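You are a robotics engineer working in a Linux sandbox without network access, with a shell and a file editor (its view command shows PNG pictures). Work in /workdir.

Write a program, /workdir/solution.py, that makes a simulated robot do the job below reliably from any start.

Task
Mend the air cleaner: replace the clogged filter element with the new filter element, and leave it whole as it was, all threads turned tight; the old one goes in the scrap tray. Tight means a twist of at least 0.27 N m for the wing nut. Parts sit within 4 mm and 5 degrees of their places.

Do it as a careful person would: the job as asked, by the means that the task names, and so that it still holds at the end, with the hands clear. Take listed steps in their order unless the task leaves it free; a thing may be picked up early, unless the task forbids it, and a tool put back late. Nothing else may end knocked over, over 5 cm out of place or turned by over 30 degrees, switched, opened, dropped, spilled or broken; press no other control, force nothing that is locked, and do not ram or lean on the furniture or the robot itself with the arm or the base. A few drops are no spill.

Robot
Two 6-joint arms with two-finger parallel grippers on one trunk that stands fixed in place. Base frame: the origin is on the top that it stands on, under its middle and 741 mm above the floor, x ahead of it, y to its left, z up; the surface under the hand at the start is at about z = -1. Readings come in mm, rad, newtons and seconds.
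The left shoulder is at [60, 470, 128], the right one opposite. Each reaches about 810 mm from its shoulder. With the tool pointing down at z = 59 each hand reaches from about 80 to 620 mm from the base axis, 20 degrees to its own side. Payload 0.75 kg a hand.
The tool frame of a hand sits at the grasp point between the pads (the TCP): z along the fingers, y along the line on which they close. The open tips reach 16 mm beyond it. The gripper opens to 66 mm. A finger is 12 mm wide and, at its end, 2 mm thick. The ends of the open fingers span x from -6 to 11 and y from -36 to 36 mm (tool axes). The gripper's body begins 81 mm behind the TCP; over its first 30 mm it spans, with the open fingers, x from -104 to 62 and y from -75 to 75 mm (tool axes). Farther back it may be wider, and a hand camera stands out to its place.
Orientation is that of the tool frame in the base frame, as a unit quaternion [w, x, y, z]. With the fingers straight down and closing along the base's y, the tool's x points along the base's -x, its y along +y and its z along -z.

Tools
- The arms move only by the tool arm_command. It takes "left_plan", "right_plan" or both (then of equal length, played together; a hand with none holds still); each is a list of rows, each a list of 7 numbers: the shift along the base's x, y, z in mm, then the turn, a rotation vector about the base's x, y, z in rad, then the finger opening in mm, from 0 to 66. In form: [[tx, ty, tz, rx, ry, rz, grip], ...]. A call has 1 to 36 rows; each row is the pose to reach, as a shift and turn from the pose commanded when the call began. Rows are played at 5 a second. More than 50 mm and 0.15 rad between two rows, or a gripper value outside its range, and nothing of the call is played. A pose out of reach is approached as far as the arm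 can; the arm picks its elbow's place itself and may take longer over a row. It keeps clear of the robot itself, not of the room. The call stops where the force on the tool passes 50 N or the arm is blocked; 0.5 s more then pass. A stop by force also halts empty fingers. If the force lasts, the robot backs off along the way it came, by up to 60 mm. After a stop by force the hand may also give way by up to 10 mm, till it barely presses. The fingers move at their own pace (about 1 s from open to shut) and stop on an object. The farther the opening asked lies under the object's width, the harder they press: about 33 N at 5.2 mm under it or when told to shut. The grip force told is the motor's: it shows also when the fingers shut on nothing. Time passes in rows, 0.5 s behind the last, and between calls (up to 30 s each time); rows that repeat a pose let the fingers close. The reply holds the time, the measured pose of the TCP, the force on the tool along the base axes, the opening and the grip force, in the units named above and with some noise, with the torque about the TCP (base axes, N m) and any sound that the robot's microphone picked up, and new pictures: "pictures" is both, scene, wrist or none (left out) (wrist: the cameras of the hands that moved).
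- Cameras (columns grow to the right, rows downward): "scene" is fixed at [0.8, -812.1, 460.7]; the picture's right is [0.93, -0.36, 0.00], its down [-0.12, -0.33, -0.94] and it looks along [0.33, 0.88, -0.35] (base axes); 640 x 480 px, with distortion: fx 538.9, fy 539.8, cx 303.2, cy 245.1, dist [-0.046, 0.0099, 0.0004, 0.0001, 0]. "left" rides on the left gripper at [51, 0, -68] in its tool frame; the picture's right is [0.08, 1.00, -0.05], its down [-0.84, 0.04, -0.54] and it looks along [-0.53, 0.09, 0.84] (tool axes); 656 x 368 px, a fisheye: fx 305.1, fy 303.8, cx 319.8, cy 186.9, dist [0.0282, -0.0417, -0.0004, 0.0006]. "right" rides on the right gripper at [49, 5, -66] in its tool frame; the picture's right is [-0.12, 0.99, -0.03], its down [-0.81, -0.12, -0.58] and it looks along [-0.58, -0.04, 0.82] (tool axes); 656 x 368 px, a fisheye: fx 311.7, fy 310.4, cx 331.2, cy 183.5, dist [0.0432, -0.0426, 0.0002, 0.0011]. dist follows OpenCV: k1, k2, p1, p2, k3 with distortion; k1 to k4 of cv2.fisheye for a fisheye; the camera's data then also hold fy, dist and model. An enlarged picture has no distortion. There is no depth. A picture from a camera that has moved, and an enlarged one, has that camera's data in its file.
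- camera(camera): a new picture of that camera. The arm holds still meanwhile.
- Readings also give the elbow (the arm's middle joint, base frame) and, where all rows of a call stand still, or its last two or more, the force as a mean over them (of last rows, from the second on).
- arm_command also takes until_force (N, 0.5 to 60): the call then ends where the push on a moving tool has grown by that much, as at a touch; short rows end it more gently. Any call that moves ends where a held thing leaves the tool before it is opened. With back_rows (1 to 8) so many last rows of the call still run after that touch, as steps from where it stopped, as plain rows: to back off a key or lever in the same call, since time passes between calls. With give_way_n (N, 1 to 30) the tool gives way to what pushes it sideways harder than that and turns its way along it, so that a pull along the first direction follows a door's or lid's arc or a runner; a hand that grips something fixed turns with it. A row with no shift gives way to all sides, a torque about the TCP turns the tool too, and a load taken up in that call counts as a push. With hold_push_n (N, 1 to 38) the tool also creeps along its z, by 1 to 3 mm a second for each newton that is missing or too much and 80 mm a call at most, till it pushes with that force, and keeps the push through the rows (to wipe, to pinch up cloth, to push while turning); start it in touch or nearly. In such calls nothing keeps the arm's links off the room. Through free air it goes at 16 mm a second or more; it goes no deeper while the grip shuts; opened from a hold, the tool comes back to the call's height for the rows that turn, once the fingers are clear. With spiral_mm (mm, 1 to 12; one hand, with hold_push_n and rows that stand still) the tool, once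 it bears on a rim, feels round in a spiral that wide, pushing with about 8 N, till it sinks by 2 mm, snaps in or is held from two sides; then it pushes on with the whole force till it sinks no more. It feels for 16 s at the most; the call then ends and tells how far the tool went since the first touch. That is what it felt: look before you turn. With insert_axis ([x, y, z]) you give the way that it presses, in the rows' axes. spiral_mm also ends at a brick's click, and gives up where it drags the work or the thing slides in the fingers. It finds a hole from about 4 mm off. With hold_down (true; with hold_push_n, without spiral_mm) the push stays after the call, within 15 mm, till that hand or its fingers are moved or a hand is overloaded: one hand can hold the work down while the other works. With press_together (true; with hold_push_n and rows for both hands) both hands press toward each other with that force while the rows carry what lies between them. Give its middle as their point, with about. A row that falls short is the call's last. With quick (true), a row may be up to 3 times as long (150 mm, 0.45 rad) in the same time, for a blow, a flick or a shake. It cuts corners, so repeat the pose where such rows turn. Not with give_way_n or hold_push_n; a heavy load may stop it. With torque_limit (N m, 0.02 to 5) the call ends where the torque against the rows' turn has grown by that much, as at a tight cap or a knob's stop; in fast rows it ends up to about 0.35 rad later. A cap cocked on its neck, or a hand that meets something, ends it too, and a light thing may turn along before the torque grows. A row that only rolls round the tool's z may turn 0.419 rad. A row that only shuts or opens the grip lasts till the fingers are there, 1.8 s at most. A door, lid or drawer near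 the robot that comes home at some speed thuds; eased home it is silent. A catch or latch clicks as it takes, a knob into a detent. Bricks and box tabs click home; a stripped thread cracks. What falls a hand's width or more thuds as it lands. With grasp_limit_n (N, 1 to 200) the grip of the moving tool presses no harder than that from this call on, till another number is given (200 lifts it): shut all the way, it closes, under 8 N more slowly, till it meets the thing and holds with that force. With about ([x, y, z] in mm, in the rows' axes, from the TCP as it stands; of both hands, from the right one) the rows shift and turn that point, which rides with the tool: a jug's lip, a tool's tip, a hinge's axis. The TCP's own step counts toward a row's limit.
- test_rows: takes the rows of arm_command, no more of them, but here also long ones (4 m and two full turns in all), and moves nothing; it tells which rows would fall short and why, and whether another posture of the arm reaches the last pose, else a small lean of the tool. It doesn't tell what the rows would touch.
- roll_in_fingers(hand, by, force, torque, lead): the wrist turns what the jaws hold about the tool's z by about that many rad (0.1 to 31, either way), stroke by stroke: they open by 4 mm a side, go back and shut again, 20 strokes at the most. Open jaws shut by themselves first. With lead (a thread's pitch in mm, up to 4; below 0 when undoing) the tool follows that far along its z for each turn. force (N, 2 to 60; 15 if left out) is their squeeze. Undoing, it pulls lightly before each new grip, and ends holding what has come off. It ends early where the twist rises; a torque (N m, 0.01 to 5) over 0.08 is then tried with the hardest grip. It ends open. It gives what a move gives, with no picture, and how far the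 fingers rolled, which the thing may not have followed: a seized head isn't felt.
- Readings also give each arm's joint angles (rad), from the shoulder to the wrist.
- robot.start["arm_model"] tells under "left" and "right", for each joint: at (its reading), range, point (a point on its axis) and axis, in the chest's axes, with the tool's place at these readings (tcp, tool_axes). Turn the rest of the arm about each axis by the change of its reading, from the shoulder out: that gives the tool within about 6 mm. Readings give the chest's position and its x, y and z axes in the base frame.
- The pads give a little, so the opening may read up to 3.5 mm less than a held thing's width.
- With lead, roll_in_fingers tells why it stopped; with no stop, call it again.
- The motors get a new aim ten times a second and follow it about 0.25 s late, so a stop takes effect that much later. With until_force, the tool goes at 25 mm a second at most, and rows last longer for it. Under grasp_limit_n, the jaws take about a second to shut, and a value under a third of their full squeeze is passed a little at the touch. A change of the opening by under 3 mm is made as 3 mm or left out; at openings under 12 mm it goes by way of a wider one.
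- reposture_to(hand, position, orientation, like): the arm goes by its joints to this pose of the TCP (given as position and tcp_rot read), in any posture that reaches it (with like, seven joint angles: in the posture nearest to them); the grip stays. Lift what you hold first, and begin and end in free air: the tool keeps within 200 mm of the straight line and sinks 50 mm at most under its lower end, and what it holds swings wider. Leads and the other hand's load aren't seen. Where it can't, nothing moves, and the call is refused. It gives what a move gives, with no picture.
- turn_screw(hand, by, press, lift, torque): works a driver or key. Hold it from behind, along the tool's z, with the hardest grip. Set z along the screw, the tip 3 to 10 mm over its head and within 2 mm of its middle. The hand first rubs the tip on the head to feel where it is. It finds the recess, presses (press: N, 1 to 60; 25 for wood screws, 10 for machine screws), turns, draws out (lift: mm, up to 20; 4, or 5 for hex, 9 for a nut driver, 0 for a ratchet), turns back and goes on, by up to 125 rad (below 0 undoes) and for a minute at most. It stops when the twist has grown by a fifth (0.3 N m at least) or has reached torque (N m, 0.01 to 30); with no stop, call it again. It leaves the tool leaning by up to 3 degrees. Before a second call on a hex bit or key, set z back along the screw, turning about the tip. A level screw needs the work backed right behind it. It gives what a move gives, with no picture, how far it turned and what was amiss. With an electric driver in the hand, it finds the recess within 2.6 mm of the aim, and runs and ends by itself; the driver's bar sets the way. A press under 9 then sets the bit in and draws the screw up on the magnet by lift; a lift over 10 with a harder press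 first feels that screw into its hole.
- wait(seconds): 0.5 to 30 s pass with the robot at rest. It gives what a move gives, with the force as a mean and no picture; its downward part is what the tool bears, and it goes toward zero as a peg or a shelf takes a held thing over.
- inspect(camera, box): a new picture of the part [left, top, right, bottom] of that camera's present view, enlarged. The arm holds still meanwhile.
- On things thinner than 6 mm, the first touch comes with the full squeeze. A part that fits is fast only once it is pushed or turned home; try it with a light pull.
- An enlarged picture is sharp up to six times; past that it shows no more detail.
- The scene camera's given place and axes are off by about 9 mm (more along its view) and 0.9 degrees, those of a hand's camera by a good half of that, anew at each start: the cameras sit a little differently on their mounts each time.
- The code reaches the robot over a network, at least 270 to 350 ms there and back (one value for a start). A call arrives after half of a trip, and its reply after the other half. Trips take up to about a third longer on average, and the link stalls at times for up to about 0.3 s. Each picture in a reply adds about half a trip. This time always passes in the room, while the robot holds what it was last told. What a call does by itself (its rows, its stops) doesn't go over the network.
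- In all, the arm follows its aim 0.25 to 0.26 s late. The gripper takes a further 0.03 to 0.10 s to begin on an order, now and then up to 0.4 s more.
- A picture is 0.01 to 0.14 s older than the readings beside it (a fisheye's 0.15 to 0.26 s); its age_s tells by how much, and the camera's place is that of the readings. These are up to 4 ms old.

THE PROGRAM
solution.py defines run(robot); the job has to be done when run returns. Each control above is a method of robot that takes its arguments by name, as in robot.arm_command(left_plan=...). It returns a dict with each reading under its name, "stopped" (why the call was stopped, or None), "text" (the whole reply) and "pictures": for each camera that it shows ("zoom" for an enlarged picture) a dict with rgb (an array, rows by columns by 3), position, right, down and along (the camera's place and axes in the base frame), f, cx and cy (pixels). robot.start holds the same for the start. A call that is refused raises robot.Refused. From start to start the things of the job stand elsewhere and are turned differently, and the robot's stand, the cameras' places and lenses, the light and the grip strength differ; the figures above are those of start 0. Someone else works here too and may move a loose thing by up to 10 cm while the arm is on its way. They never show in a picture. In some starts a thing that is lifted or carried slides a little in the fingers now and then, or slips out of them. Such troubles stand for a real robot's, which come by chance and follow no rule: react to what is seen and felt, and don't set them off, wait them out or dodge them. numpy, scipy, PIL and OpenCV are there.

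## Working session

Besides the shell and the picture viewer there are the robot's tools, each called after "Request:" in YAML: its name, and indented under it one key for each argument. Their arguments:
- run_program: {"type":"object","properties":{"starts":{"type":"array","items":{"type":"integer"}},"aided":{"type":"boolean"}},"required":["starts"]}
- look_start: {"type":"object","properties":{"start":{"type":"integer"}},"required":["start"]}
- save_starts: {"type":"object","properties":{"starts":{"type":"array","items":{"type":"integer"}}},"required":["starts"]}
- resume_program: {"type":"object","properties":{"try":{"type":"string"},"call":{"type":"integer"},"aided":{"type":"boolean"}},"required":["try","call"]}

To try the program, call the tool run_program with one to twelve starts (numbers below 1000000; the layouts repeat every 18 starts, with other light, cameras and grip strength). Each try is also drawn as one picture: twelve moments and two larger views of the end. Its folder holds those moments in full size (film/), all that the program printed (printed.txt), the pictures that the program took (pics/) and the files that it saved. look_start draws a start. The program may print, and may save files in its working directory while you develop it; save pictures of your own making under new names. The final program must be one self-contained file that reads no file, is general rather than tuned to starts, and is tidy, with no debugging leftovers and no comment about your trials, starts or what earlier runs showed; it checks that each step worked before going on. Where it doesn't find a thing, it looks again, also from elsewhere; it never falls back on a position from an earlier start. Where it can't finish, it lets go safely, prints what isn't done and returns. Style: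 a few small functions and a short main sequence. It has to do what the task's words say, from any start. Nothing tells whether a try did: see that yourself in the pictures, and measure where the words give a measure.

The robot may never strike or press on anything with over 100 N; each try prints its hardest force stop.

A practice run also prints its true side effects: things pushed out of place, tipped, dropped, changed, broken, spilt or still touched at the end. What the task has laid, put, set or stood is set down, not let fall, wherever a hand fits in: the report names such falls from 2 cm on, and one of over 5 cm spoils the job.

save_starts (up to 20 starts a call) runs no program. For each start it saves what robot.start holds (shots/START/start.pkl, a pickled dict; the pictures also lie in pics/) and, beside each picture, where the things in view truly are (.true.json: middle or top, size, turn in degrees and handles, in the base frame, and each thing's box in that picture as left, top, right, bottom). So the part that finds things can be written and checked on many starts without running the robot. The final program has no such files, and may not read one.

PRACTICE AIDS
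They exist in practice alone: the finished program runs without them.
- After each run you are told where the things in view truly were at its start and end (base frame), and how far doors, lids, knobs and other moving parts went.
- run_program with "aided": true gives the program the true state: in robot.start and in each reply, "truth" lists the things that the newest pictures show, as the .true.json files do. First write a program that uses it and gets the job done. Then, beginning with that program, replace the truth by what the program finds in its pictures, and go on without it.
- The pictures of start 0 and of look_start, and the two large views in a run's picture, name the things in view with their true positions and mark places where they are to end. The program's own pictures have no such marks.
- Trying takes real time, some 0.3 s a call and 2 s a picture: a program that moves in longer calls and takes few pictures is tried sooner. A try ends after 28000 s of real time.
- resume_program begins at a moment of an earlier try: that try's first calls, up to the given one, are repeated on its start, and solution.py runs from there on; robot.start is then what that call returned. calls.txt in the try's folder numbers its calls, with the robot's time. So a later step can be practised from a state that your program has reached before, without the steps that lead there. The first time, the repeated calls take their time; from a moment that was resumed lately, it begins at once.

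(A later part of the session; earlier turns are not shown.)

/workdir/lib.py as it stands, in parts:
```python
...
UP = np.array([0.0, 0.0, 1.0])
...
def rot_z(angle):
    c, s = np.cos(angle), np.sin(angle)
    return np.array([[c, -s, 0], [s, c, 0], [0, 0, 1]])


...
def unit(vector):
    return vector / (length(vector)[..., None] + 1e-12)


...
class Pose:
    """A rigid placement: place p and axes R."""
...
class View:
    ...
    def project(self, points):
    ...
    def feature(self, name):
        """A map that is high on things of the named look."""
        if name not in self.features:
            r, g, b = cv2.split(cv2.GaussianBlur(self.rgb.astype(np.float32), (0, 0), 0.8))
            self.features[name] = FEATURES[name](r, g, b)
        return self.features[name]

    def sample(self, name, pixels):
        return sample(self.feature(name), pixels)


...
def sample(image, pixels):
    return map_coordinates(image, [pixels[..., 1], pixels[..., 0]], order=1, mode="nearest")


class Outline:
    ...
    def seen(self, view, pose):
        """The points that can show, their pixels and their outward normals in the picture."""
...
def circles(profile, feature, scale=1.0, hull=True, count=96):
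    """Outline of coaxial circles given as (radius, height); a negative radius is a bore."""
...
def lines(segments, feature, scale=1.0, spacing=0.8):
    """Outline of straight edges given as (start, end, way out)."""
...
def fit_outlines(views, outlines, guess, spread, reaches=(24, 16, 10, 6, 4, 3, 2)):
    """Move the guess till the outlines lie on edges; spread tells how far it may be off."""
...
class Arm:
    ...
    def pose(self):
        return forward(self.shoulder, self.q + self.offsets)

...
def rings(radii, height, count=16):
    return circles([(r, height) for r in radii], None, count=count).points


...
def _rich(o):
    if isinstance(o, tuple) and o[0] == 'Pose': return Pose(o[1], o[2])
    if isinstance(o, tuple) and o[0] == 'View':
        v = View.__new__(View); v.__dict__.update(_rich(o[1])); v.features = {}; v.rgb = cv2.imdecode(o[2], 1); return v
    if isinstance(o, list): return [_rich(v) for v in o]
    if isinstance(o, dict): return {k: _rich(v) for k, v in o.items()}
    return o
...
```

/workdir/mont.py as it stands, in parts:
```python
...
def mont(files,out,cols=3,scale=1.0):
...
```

```bash
cd /workdir && cat src/e_cell.py src/y_debug.py src/z_main.py; cat dbg.py mont.py; ls runs shots
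```

```text
# ---------------------------------------------------------------- the workplace

class Cell:
    """The robot and what it has learnt about its workplace."""

    def __init__(self, robot):
        self.robot = robot
        self.arms = [Arm(robot, "left"), Arm(robot, "right")]
        self.scale = USUAL_SCALE
        self.top = None  # where the top of the seated lid's boss is
        self.near = self.far = None

    @property
    def table(self):
        return self.top[2] - TABLE_DROP * self.scale

    def on_axis(self, height):
        return self.top + UP * height * self.scale


def park(arm):
    arm.move(Pose([250, arm.side * 400, 330], DOWN))


def survey_poses(arm):
    for x, y, yaw in ((240, 220, 0.0), (300, 260, -1.2), (330, 160, 0.8)):
        yield Pose([x, arm.side * y, 330], rot_z(arm.side * yaw) @ rot_y(0.15) @ DOWN)


def find_cleaner(cell):
    places, views = grid((150, -260), (500, 260), 6, 135), []
    for poses in zip(*map(survey_poses, cell.arms)):
        for arm, pose in zip(cell.arms, poses):
            arm.move(pose, 66)
        views += [arm.look() for arm in cell.arms]
        cell.top, score = best_place(views, places, ("blue", 0.12, rings((35, 45, 55), -18), 1),
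                                     ("blue", 0.12, rings((95, 110), -18), -1))
        if score > 0.5:
            cell.near, cell.far = sorted(cell.arms, key=lambda arm: flat_distance(arm.shoulder, cell.top))
            return views
    raise Trouble("the air cleaner was not found")


def sight_cleaner(cell, arm):
    """Views of the closed cleaner from several postures, as (joints, its pose in the camera)."""
    outlines = [circles(LID + PAN, "blue", cell.scale), circles(WASHER, "red", cell.scale, count=32)]
    guess, sights = Pose(cell.top), []
    for back, lean, roll, sway in ((170, 0.25, -0.8, 0), (130, 0.1, -2.2, 0.25), (85, 0, -1.6, 0),
                                   (85, 0, 0.3, 0), (85, 0, 2.2, 0), (150, 0.1, 1.0, -0.25)):
        lean += arm.least_lean(cell.top, back, 0.75)
        arm.move(arm.aimed(guess.p, back, lean, roll * arm.side, sway), 66)
        view = arm.zoom(guess.p - 25 * UP, 105)
        fit = fit_outlines([view], outlines, guess, [20, 20, 20, 0.06, 0.06, 1e-3],
                           (70, 50, 35, 24, 16, 10, 6, 4, 3, 2))
        note("sight", arm.name, fit.match, fit.pose.p, show=(view, outlines, fit.pose))
        if fit.match > 0.55:
            guess = fit.pose
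            sights.append((arm.joints(view.tool), view.pose.inverse() @ fit.pose))
    if len(sights) < 4:
        raise Trouble("the air cleaner could not be measured")
    return sights


def sight_fingers(arm):
    """The middle of the finger tips in the camera's frame."""
    for attempt in range(3):
        views = []
        for opening in (35, 66):
            arm.set_grip(opening)
            views.insert(0, arm.zoom(arm.pose([TIP_X, 0, TIP_Z]), 50))
        fit = fit_fingers(views)
        note("fingers", arm.name, fit.match, show=(views[0], [lines(finger_edges(66), "dark")], fit.pose))
        if fit.match > 0.6:
            return (views[0].pose.inverse() @ fit.pose)([TIP_X, 0, TIP_Z])
        arm.move(arm.pose @ Pose(R=rot_z(-0.7 * arm.side)))
    raise Trouble("the fingers could not be measured")


def calibrate(cell):
    """Find the joints' offsets, the cameras' mounts and the cleaner's place and size together."""
    data = []
    for arm, other in ((cell.far, cell.near), (cell.near, cell.far)):
        park(other)
        data.append((arm, sight_cleaner(cell, arm), sight_fingers(arm)))
    spread = np.r_[[0.02, 0.008, 0.012, 0.03, 0.03, 0.03], [4] * 3, [0.006] * 3]

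    def misses(x):
        out = []
        for (arm, sights, tips), own in zip(data, x[4:].reshape(2, 12)):
            mount = arm.told_mount.nudged(own[6:])
            out += [own / spread, (mount(tips) - [TIP_X, 0, TIP_Z]) / 0.2]
            for q, seen in sights:
                lid = forward(arm.shoulder, q + own[:6]) @ mount @ Pose(seen.p * x[3], seen.R)
                out += [(lid.p - x[:3]) / 0.3, lid.R[:2, 2] / 0.003]
        return np.concatenate(out)

    x = least_squares(misses, np.r_[cell.top, 1, np.zeros(24)], loss="soft_l1", f_scale=2, x_scale="jac").x
    cell.top, cell.scale = x[:3], cell.scale * x[3]
    for (arm, _, _), own in zip(data, x[4:].reshape(2, 12)):
        arm.offsets, arm.mount_error = own[:6], own[6:]
        note("cal", arm.name, np.degrees(own[:6]), own[6:9], np.degrees(own[9:]))
    note("cleaner", cell.top, "size", cell.scale * 124 / 1.029, "rms", misses(x).std(), keep=[(a.name, a.shoulder, a.told_mount, s, t) for a, s, t in data])


# DEBUG
import pickle as _pk, time as _tm, os as _os
np.set_printoptions(precision=2, suppress=True, linewidth=200)
_N = [0, 0, 0.0, {}]
def _fmt(a): return round(float(a), 2) if isinstance(a, (float, np.floating)) else a
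def _plain(o):
    if isinstance(o, Pose): return ('Pose', o.p, o.R)
    if isinstance(o, View): return ('View', {k: _plain(v) for k, v in o.__dict__.items() if k not in ('features', 'rgb')}, cv2.imencode('.png', o.rgb)[1])
    if isinstance(o, (list, tuple)): return [_plain(v) for v in o]
    if isinstance(o, dict): return {k: _plain(v) for k, v in o.items()}
    return o
def _rich(o):
    if isinstance(o, tuple) and o[0] == 'Pose': return Pose(o[1], o[2])
    if isinstance(o, tuple) and o[0] == 'View':
        v = View.__new__(View); v.__dict__.update(_rich(o[1])); v.features = {}; v.rgb = cv2.imdecode(o[2], 1); return v
    if isinstance(o, list): return [_rich(v) for v in o]
    if isinstance(o, dict): return {k: _rich(v) for k, v in o.items()}
    return o
def _draw(show):
    v = show[0]; im = cv2.convertScaleAbs(v.rgb[..., ::-1], alpha=1.3)
    for outs, pose in zip(show[1::2], show[2::2]):
        for o in outs:
            for u in o.seen(v, pose)[1]: cv2.circle(im, tuple(int(a) for a in u.round()), 1, (0, 255, 0), -1)
    return im
def note(*a, show=None, keep=None):
    _N[0] += 1
    print(f'#{_N[0]} c{_N[1]} t{_N[2]:.0f}', *map(_fmt, a), flush=True)
    _os.makedirs('dbg', exist_ok=True); name = f'dbg/{_N[0]:03d}_' + str(a[0]).replace(' ', '_')
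    if show:
        cv2.imwrite(name + '.jpg', _draw(show))
        keep = dict(view=show[0], poses=list(show[2::2]), keep=keep)
    if keep is not None: _pk.dump(_plain(dict(data=keep, truth=_N[3], cell={k: v for k, v in _C[0].__dict__.items() if k in ('top', 'scale')})), open(name + '.pkl', 'wb'))
_C = [None]
class Spy:
    def __init__(s, r):
        s.r = r; s.start = r.start; s.Refused = r.Refused
        for t in r.start.get('truth') or []: _N[3][t['name']] = t
    def __getattr__(s, n):
        def f(**k):
            r = getattr(s.r, n)(**k); _N[1] += 1; _N[2] = r.get('time', _N[2])
            for t in r.get('truth') or []: _N[3][t['name']] = t
            if n not in ('camera', 'inspect'):
                odd = [l for l in r['text'].split('\n') if not l.startswith(('time', 'left_', 'right_', 'chest', 'left joints', 'right joints'))]
                if odd or r['stopped']: print(f'  ! c{_N[1]} t{_N[2]:.0f}', r['stopped'], odd, flush=True)
            return r
        return f
def truth(*names):
    for n, t in _N[3].items():
        if any(w in n for w in names): print('   truth', n, t.get('centre'), 'yaw', t['yaw'], 'tilt', t.get('tilt'), t.get('foot_top_z'))
def checkpoint(cell, name):
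    d = {k: (v.name if isinstance(v, Arm) else v) for k, v in cell.__dict__.items() if k not in ('robot', 'arms')}
    _pk.dump(_plain(dict(cell=d, arms=[{k: v for k, v in a.__dict__.items() if k not in ('robot', 'reply')} for a in cell.arms], n=_N)), open(f'ck_{name}.pkl', 'wb'))
    print('CHECKPOINT', name, 'call', _N[1], flush=True)
def restore(robot, path):
    d = _rich(_pk.load(open(path, 'rb'))); cell = Cell.__new__(Cell); cell.__dict__.update(d['cell']); cell.robot = robot; cell.arms = []; _N[:] = d['n']
    for a in d['arms']:
        arm = Arm.__new__(Arm); arm.__dict__.update(a); arm.robot = robot; arm.reply = robot.start; cell.arms.append(arm)
    for k in ('near', 'far'): setattr(cell, k, cell.arms[getattr(cell, k) == 'right'])
    _C[0] = cell
    return cell
def run(robot):
    t0=_tm.time()
    cell = _C[0] = Cell(Spy(robot))
    views=find_cleaner(cell); note('rough',cell.top,keep=views)
    calibrate(cell); truth('lid','nut')
    checkpoint(cell,'cal')
    arm=cell.near
    for back,roll in ((45,0),(30,0.5),(30,2)):
        p=cell.on_axis(25); T=arm.aimed(p,back,arm.least_lean(p,back),roll)
        for i in range(4):
            arm.move(T,45); note('servo',arm.pose.step_to(T)*[1,1,1,57,57,57],arm.q)
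        v=arm.zoom(cell.on_axis(15),32); note('nut',show=(v,[circles(WASHER,'red',cell.scale)],Pose(cell.top)))
    print('real',_tm.time()-t0)
from lib import *
import pickle, mont
np.set_printoptions(precision=2,suppress=True,linewidth=200)
def overlay(v,outs,pose,im=None,gain=1.3):
    if im is None: im=cv2.convertScaleAbs(v.rgb[...,::-1],alpha=gain)
    for o in outs:
        P,uv,n=o.seen(v,pose); off,st=find_edges(v,o.feature,uv,n,4)
        for u,nn,d,s in zip(uv,n,off,st):
            cv2.circle(im,tuple(u.round().astype(int)),1,(0,255,0) if s>.015 and abs(d)<1.2 else (0,0,255),-1)
            if s>.015: cv2.line(im,tuple(u.round().astype(int)),tuple((u+8*d*nn).round().astype(int)),(0,255,255))
    return im
import sys,cv2,numpy as np
def mont(files,out,cols=3,scale=1.0):
    ims=[]
    for f in files:
        im=cv2.imread(f) if isinstance(f,str) else f
        if scale!=1: im=cv2.resize(im,None,fx=scale,fy=scale,interpolation=cv2.INTER_AREA if scale<1 else cv2.INTER_CUBIC)
        else: im=im.copy()
        if isinstance(f,str):
            p=f.split('/'); t=(p[-3]+' ' if len(p)>2 else '')+p[-1][:-4]
            cv2.putText(im,t,(3,12),0,0.4,(0,0,0),3);cv2.putText(im,t,(3,12),0,0.4,(0,255,255),1)
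        ims.append(im)
    h=max(i.shape[0] for i in ims);w=max(i.shape[1] for i in ims)
    rows=(len(ims)+cols-1)//cols
    m=np.zeros((rows*h,cols*w,3),np.uint8)
    for k,i in enumerate(ims): m[k//cols*h:k//cols*h+i.shape[0],k%cols*w:k%cols*w+i.shape[1]]=i
    cv2.imwrite(out,m)
if __name__=='__main__':
    mont(sys.argv[3:],'/tmp/m.jpg',int(sys.argv[1]),float(sys.argv[2]))
runs:
002_start1
003_start0
004_start0
004_start7
005_start0
005_start10
005_start6
005_start9
006_start10
007_start13
007_start16
007_start5
007_start7

shots:
0
1
10
11
12
13
14
15
16
17
2
3
4
5
6
7
8
9
```

```bash
cd /workdir && cat > t1.py <<'E'
from lib import *
from lib import _rich
import pickle, mont
ims=[]
for s in (7,16,5,13):
    d=_rich(pickle.load(open(f'runs/007_start{s}/dbg/001_rough.pkl','rb')))
    print(s,len(d['data']),d['cell'], [ (k,v.get('centre')) for k,v in d['truth'].items() if 'lid' in k])
    for v in d['data'][:2]:
        im=v.rgb[...,::-1].copy()
        for u in v.project(d['cell']['top']+rings((35,45,55,95,110),-18)): cv2.circle(im,tuple(int(a) for a in u),1,(0,255,0),-1)
        ims.append(im)
mont.mont(ims,'/tmp/m.jpg',2,1.0)
E
python3 t1.py
```

```text
7 2 {'scale': 1.17, 'top': array([ 372, -134,  135])} [('air cleaner lid', [384.0, -88.0, 135.0])]
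16 2 {'scale': 1.17, 'top': array([ 318, -152,  135])} [('air cleaner lid', [313.0, -126.0, 131.0])]
5 4 {'scale': 1.17, 'top': array([402,  10, 135])} [('air cleaner lid', [399.0, 26.0, 120.0])]
13 2 {'scale': 1.17, 'top': array([264, -50, 135])} [('air cleaner lid', [271.0, -44.0, 123.0])]
```

View /tmp/m.jpg

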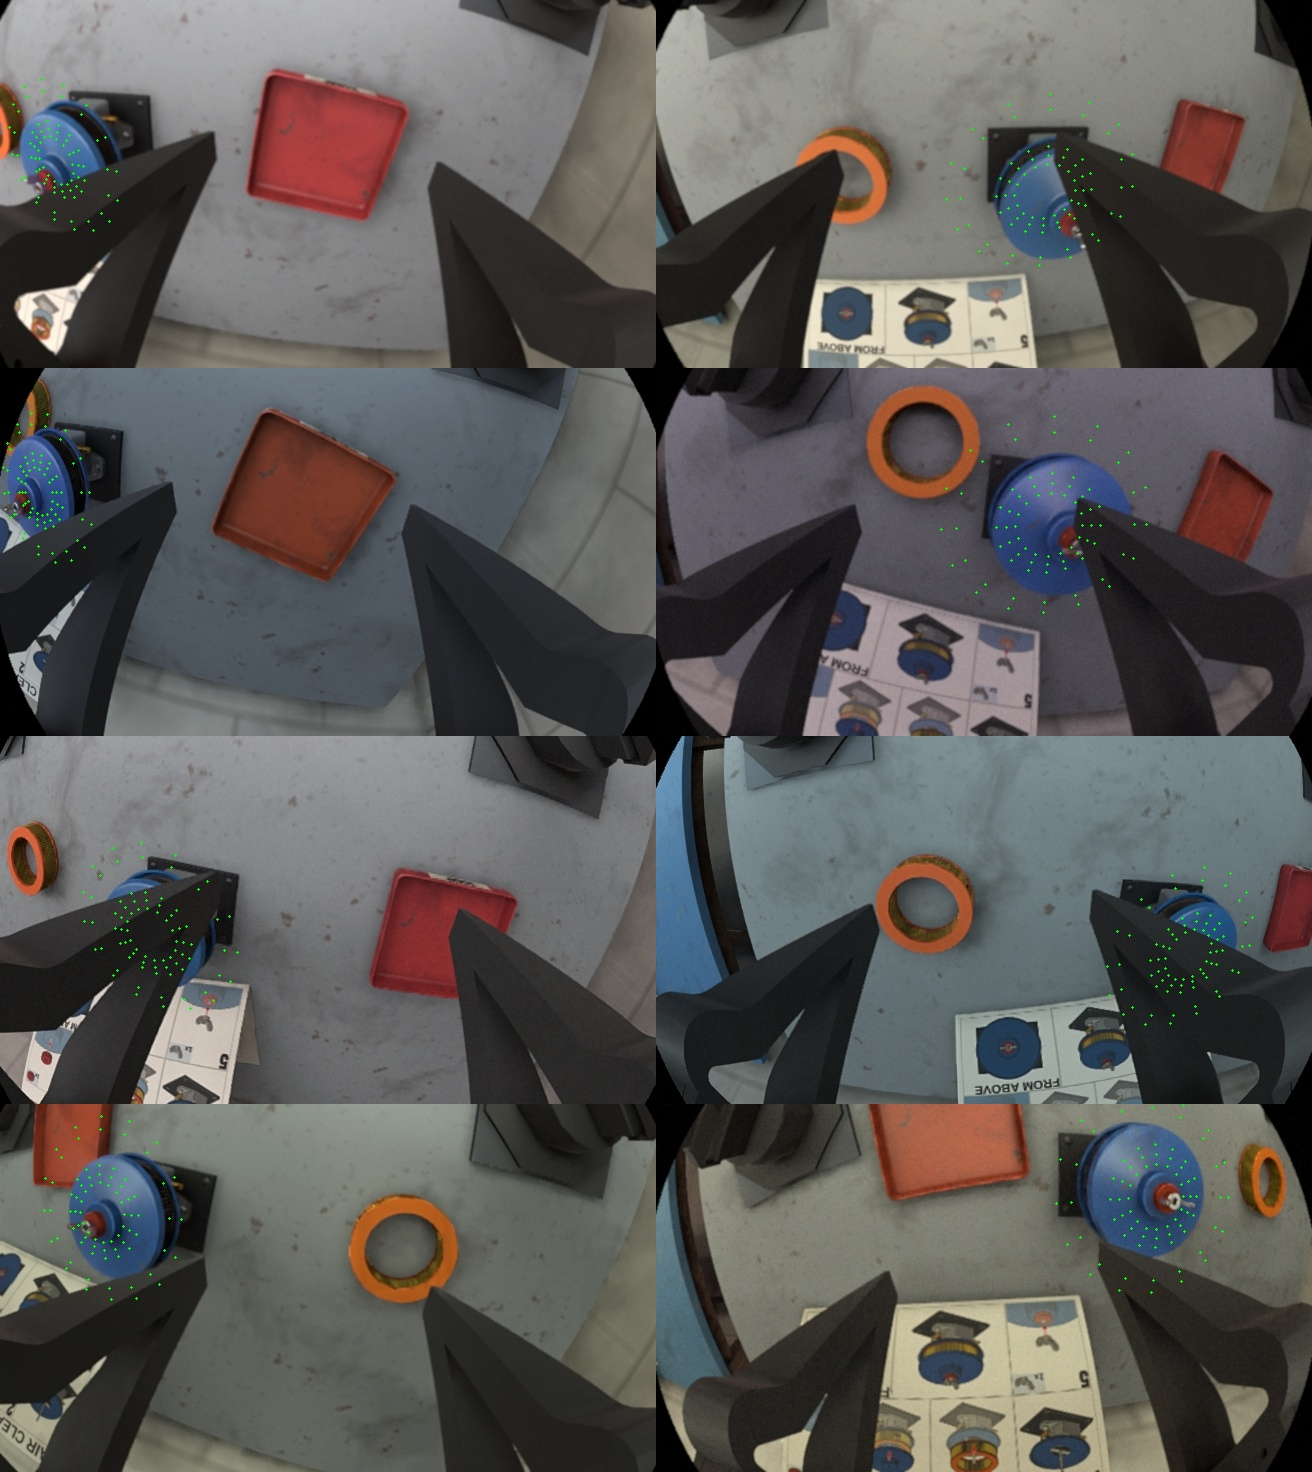

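```bash
cd /workdir && cat > t1.py <<'E'
from lib import *
from lib import _rich
import pickle, mont, glob
ims=[]
for s in (16,5,13):
    for f in sorted(glob.glob(f'runs/007_start{s}/dbg/*_nut.pkl')):
        d=_rich(pickle.load(open(f,'rb'))); ims.append(cv2.convertScaleAbs(d['data']['view'].rgb[...,::-1],alpha=1.2))
    print(s,[v for k,v in d['truth'].items() if 'nut' in k])
mont.mont(ims,'/tmp/m.jpg',3,0.7)
st=pickle.load(open('shots/0/start.pkl','rb')); print(st['arm_model']['left']['range'])
E
python3 t1.py
```

```text
16 [{'name': 'wing nut', 'centre': [313.0, -126.0, 166.0], 'size': [40.0, 15.0, 22.0], 'yaw': -101.0, 'tilt': 0, 'foot_top_z': [155.0, 177.0]}]
5 [{'name': 'wing nut', 'centre': [399.0, 26.0, 153.0], 'size': [38.0, 14.0, 20.0], 'yaw': -112.0, 'tilt': 0, 'foot_top_z': [143.0, 164.0]}]
13 [{'name': 'wing nut', 'centre': [271.0, -44.0, 158.0], 'size': [40.0, 15.0, 22.0], 'yaw': -101.0, 'tilt': 0, 'foot_top_z': [147.0, 168.0]}]
[[-3.05433, 3.05433], [-1.81514, 1.22173], [0.0, 0.0], [0.03491, 3.10669], [-3.05433, 3.05433], [-1.8326, 2.19911], [-3.05433, 3.05433]]
```

View /tmp/m.jpg

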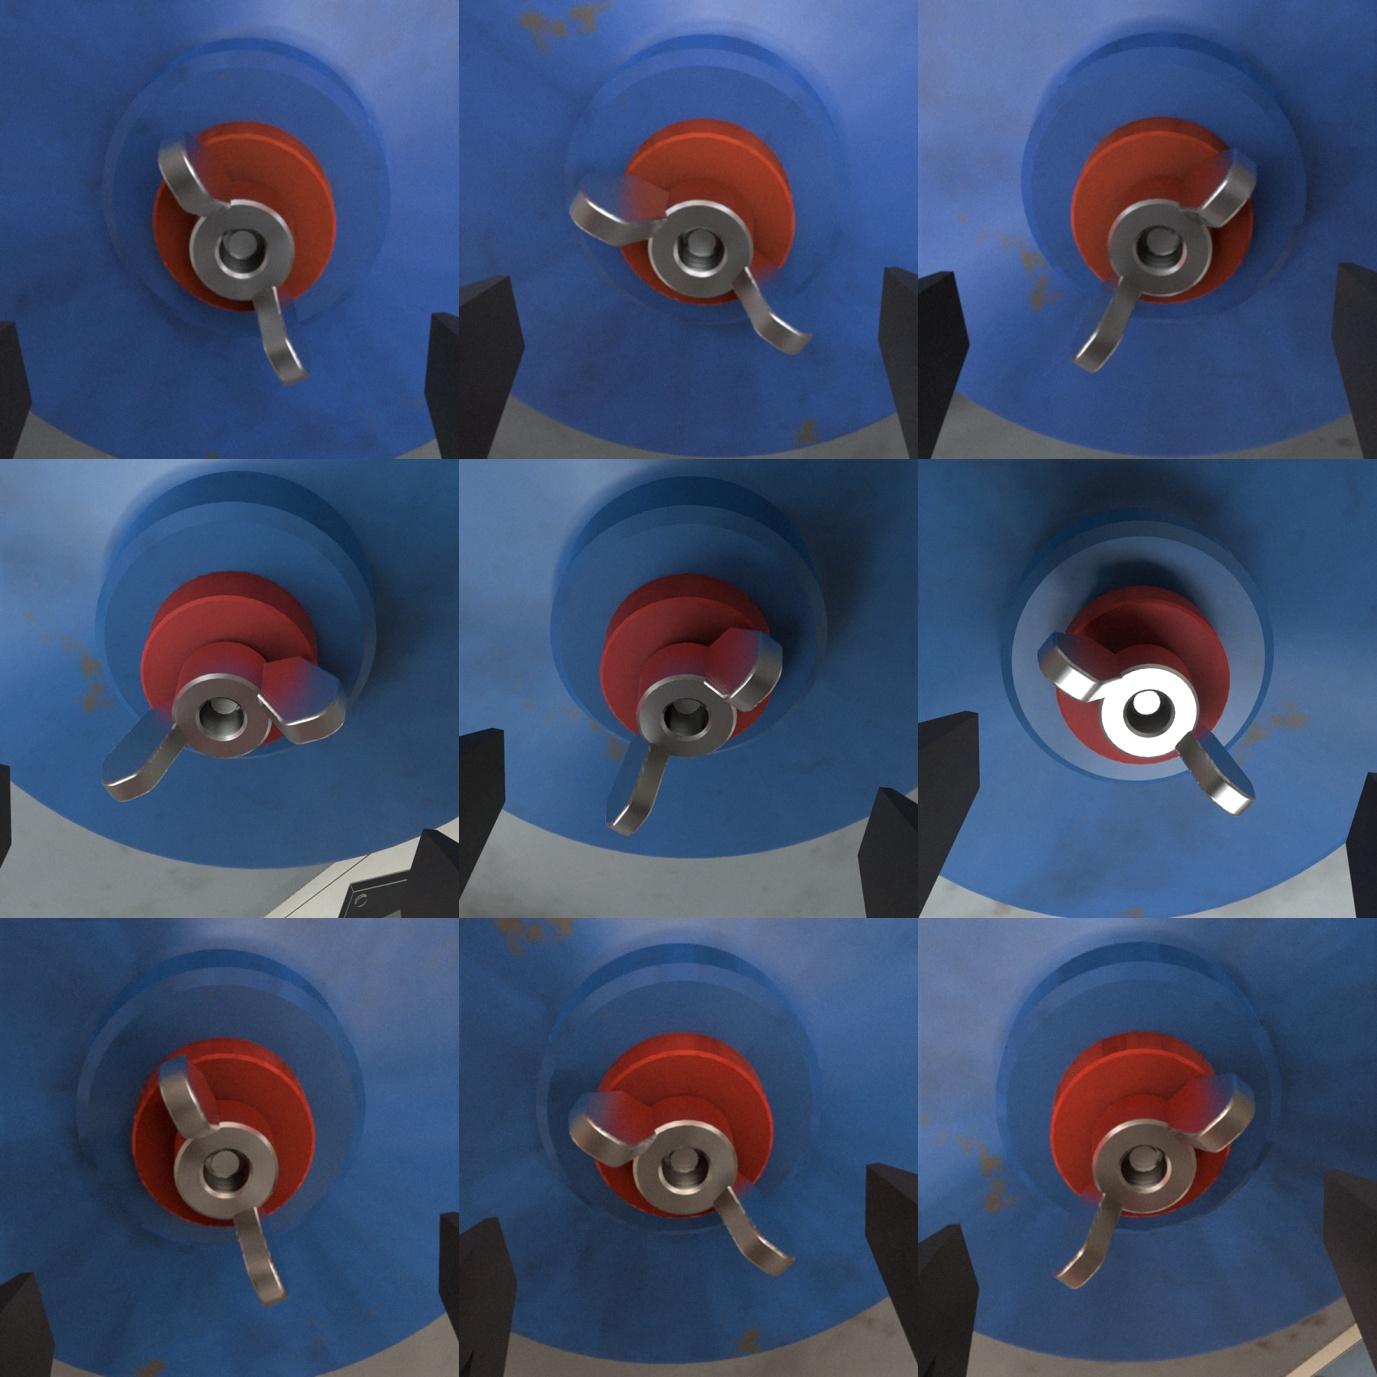

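```bash
cd /workdir && cat > t1.py <<'E'
from lib import *
import pickle, mont
D=pickle.load(open('runs/006_start10/D.pkl','rb'))
V=D[-1] if isinstance(D,(tuple,list)) else D
print(type(D),len(D),[type(x) for x in V[1]])
z=[x for x in V[1] if isinstance(x,dict) and 'rgb' in x][-1]
cv2.imwrite('/tmp/m.jpg',cv2.resize(z['rgb'][...,::-1],None,fx=1.5,fy=1.5,interpolation=cv2.INTER_CUBIC)); print({k:v for k,v in z.items() if k!='rgb'})
E
python3 t1.py
```

```text
<class 'tuple'> 2 [<class 'str'>, <class 'dict'>, <class 'dict'>, <class 'dict'>]
{'position': array([102.4,  39.1, 164.2]), 'right': array([-0.03,  0.03, -1.  ]), 'down': array([0.5 , 0.87, 0.01]), 'along': array([ 0.87, -0.5 , -0.04]), 'f': 1808.2, 'cx': 273.7, 'cy': 459.5, 'age_s': 0.208}
```

View /tmp/m.jpg

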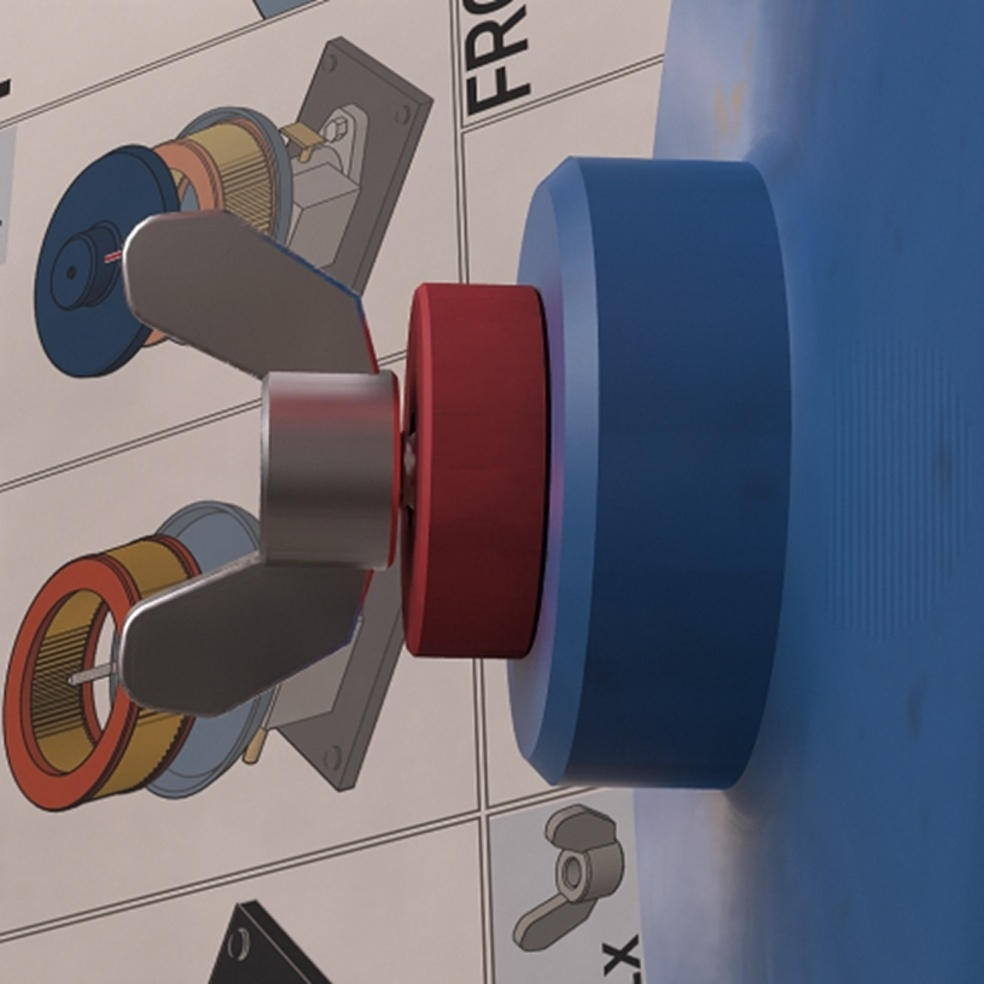

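```bash
cd /workdir && cat > t1.py <<'E'
from lib import *
from lib import _rich
import pickle, mont, glob
from dbg import overlay
def nut(m,s):
    rh,zh,rb,zb,t,ax,bx,bz,cx,cz=m
    top=[(ax,9.5),(bx,bz),(cx,cz)]
    seg=[]
    for e in (1,-1):
        for y in (t,-t):
            seg+=[((e*a[0],y,a[1]),(e*b[0],y,b[1]),(0,y,0)) for a,b in zip(top,top[1:])]
    o=lines(seg,None,s,spacing=0.5)
    return [circles([(rh,zh),(-rb,zb)],None,s,hull=False,count=32),o]
def score(v,outs,poses):
    g=[cv2.GaussianBlur(v.feature(c),(0,0),2) for c in 'rgb']
    gx=[cv2.Sobel(a,-1,1,0)/8 for a in g]; gy=[cv2.Sobel(a,-1,0,1)/8 for a in g]
    P=np.vstack([o.points for o in outs]); A=np.vstack([o.along for o in outs])
    W=np.array([p(P) for p in poses]); W2=np.array([p(P+.01*A) for p in poses])
    u=v.project(W); t=unit(v.project(W2)-u)
    n=0;a=0
    for x,y in zip(gx,gy):
        x=sample(x,u);y=sample(y,u); n+=(x*t[...,1]-y*t[...,0])**2; a+=(x*t[...,0]+y*t[...,1])**2
    return ((n-a)/(n+a+2)).mean(1)
m=np.array([6.3,8.4,2.6,8.7,1.4,6.2,10.2,17,15.3,17.6])
data=[]
for s in (16,5,13):
    for f in sorted(glob.glob(f'runs/007_start{s}/dbg/*_nut.pkl')):
        d=_rich(pickle.load(open(f,'rb'))); v=d['data']['view']; sc=d['cell']['scale']; top=d['cell']['top']
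        poses=[Pose(top+[x,y,8*sc+z],rot_z(a)) for a in np.radians(np.arange(0,180,4)) for z in (-1,0,1,2,3) for x in (-.6,0,.6) for y in (-.6,0,.6)]
        S=score(v,nut(m,sc),poses); p=poses[S.argmax()]
        fit=fit_outlines([v],nut(m,sc),p,[1,1,1,.003,.003,.1],(8,6,4,3,2))
        print(s,S.max().round(2),p.p-top-8*sc*UP,fit.pose.p-top-8*sc*UP,np.degrees(fit.pose.yaw)-180,d['truth']['wing nut']['yaw'],fit.match)
        data.append([v,sc,fit.pose,top])
def draw():
    ims=[]
    for v,sc,p,top in data:
        im=cv2.resize(cv2.convertScaleAbs(v.rgb[...,::-1],alpha=1.3),None,fx=2,fy=2)
        for o in nut(m,sc):
            for u in o.seen(v,p)[1]: cv2.circle(im,tuple(int(a) for a in (2*u+.5).round()),1,(0,255,0),-1)
        c=(2*v.project(p([0,0,14]))).astype(int); c=np.clip(c,400,1312-400); ims.append(im[c[1]-400:c[1]+400,c[0]-400:c[0]+400])
    mont.mont(ims[1:3]+ims[3:6]+ims[8:],'/tmp/m.jpg',3,.65)
draw()
E
python3 t1.py
```

```text
16 0.62 [-0.6 -0.6  1. ] [-0.38 -0.82  1.  ] -101.52331574274497 -101.0 0.4476744186046512
16 0.67 [ 0.  0. -1.] [ 0.18  0.08 -0.99] -101.26858215163031 -101.0 0.4186046511627907
16 0.62 [0.  0.6 0. ] [ 0.14  0.78 -0.06] -101.78619685986212 -101.0 0.436046511627907
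5 0.58 [-0.6  0.6  1. ] [-0.52  0.47  1.12] -109.26965266835622 -112.0 0.3430232558139535
5 0.61 [0.  0.6 1. ] [0.08 0.52 1.19] -111.6699171449258 -112.0 0.4941860465116279
5 0.69 [-0.6 -0.6  0. ] [-0.72 -0.55 -0.43] -111.42811283352398 -112.0 0.4476744186046512
13 0.56 [ 0.  -0.6  1. ] [-0.05 -0.41  1.18] -101.0182202694661 -101.0 0.46511627906976744
13 0.61 [ 0.  0. -0.] [ 0.26 -0.16  0.09] -100.89930723358934 -101.0 0.5058139534883721
13 0.61 [ 0.6  0.  -1. ] [ 0.59 -0.13 -0.78] -100.73665688281754 -101.0 0.4476744186046512
```

View /tmp/m.jpg

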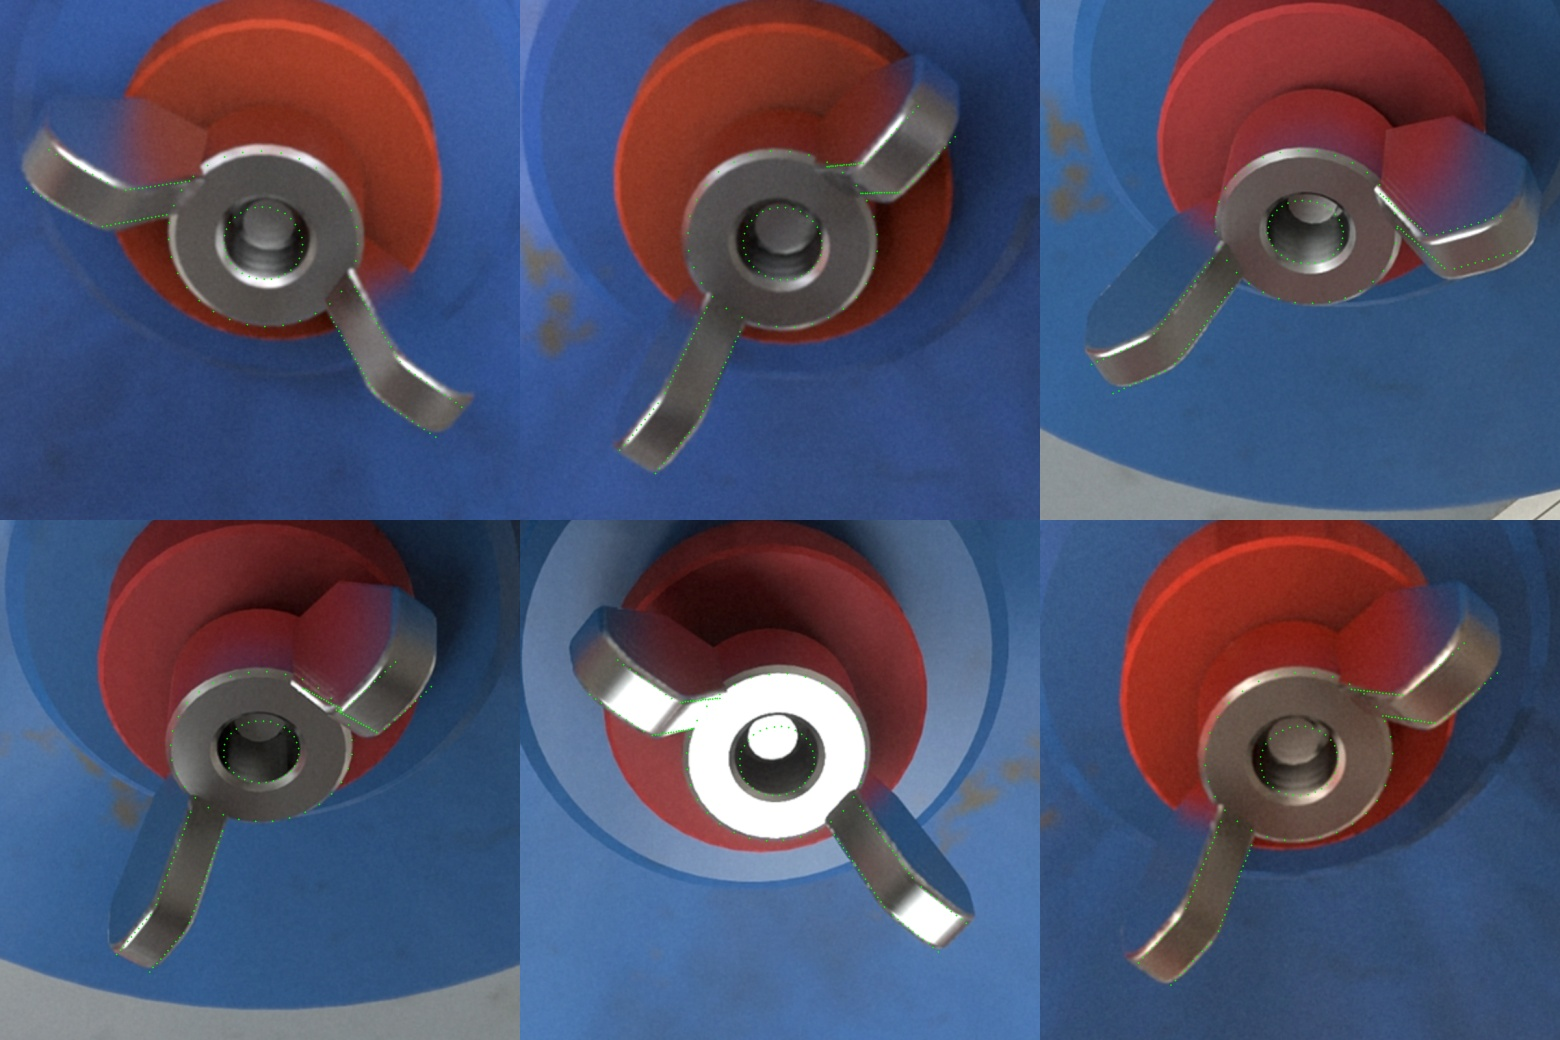

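```bash
cd /workdir && cat >> t1.py <<'E'
from scipy.optimize import minimize
def pts(m):
    rh,zh,rb,zb,t,ax,bx,bz,cx,cz,b2x,b2z=m
    P=[];A=[]
    for e in (1,-1):
        for y in (t,-t):
            for a,b in (((ax,9.5),(bx,bz)),((b2x,b2z),(cx,cz))):
                a=np.array([e*a[0],y,a[1]]);b=np.array([e*b[0],y,b[1]])
                P+=list(np.linspace(a,b,12)); A+=[unit(b-a)]*12
    o=circles([(rh,zh),(-rb,zb)],None,1,hull=False,count=40)
    return np.vstack([P,o.points]),np.vstack([A,o.along])
G=[]
for v,sc,p,top in data:
    g=[cv2.GaussianBlur(np.log(v.feature(c)+15),(0,0),1.6) for c in 'rgb']
    G.append([(cv2.Sobel(a,-1,1,0)/8,cv2.Sobel(a,-1,0,1)/8) for a in g])
def full(x): return [x[0],8.4,x[1],x[2],x[3],x[4],x[5],16.3,14.5,x[6],11,x[7]]
def cost(x):
    P,A=pts(full(x)); tot=0
    for i,(v,sc,p,top) in enumerate(data):
        o=x[8+4*(i//3):][:4]; p=Pose(top+8*sc*UP+o[:3],rot_z(o[3]/15))
        u=v.project(p(P*sc)); t=unit(v.project(p(P*sc+.01*A))-u); n=0
        for gx,gy in G[i]: n+=(sample(gx,u)*t[:,1]-sample(gy,u)*t[:,0])**2
        tot+=(n**.3).mean()
    return -tot
x0=np.r_[6.3,2.8,8.5,1.4,6.2,9.8,17.5,17.1,np.ravel([[0,0,0,15*data[i][2].yaw] for i in (1,4,7)])]
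r=minimize(cost,x0,method='BFGS',options=dict(eps=.01,maxiter=60)); print(cost(x0),r.fun,r.x)
ims=[]
for i,(v,sc,p,top) in enumerate(data):
    o=r.x[8+4*(i//3):][:4]; p=Pose(top+8*sc*UP+o[:3],rot_z(o[3]/15))
    im=cv2.resize(cv2.convertScaleAbs(v.rgb[...,::-1],alpha=1.3),None,fx=2,fy=2)
    for u in v.project(p(pts(full(r.x))[0]*sc)): cv2.circle(im,tuple(int(a) for a in (2*u+.5).round()),1,(0,255,0),-1)
    c=(2*v.project(p([0,0,14]))).astype(int); c=np.clip(c,400,1312-400); ims.append(im[c[1]-400:c[1]+400,c[0]-400:c[0]+400])
mont.mont([ims[1],ims[4],ims[5]],'/tmp/m.jpg',3,.6)
E
python3 t1.py | tail -1
```

```text
-2.3482481755140516 -3.193909159713295 [ 6.56  2.94  8.04  1.7   6.16  9.28 17.52 17.49  0.12  0.09 -1.5  20.59 -0.01 -0.22  0.16 18.02 -0.    0.05 -0.1  20.74]
```

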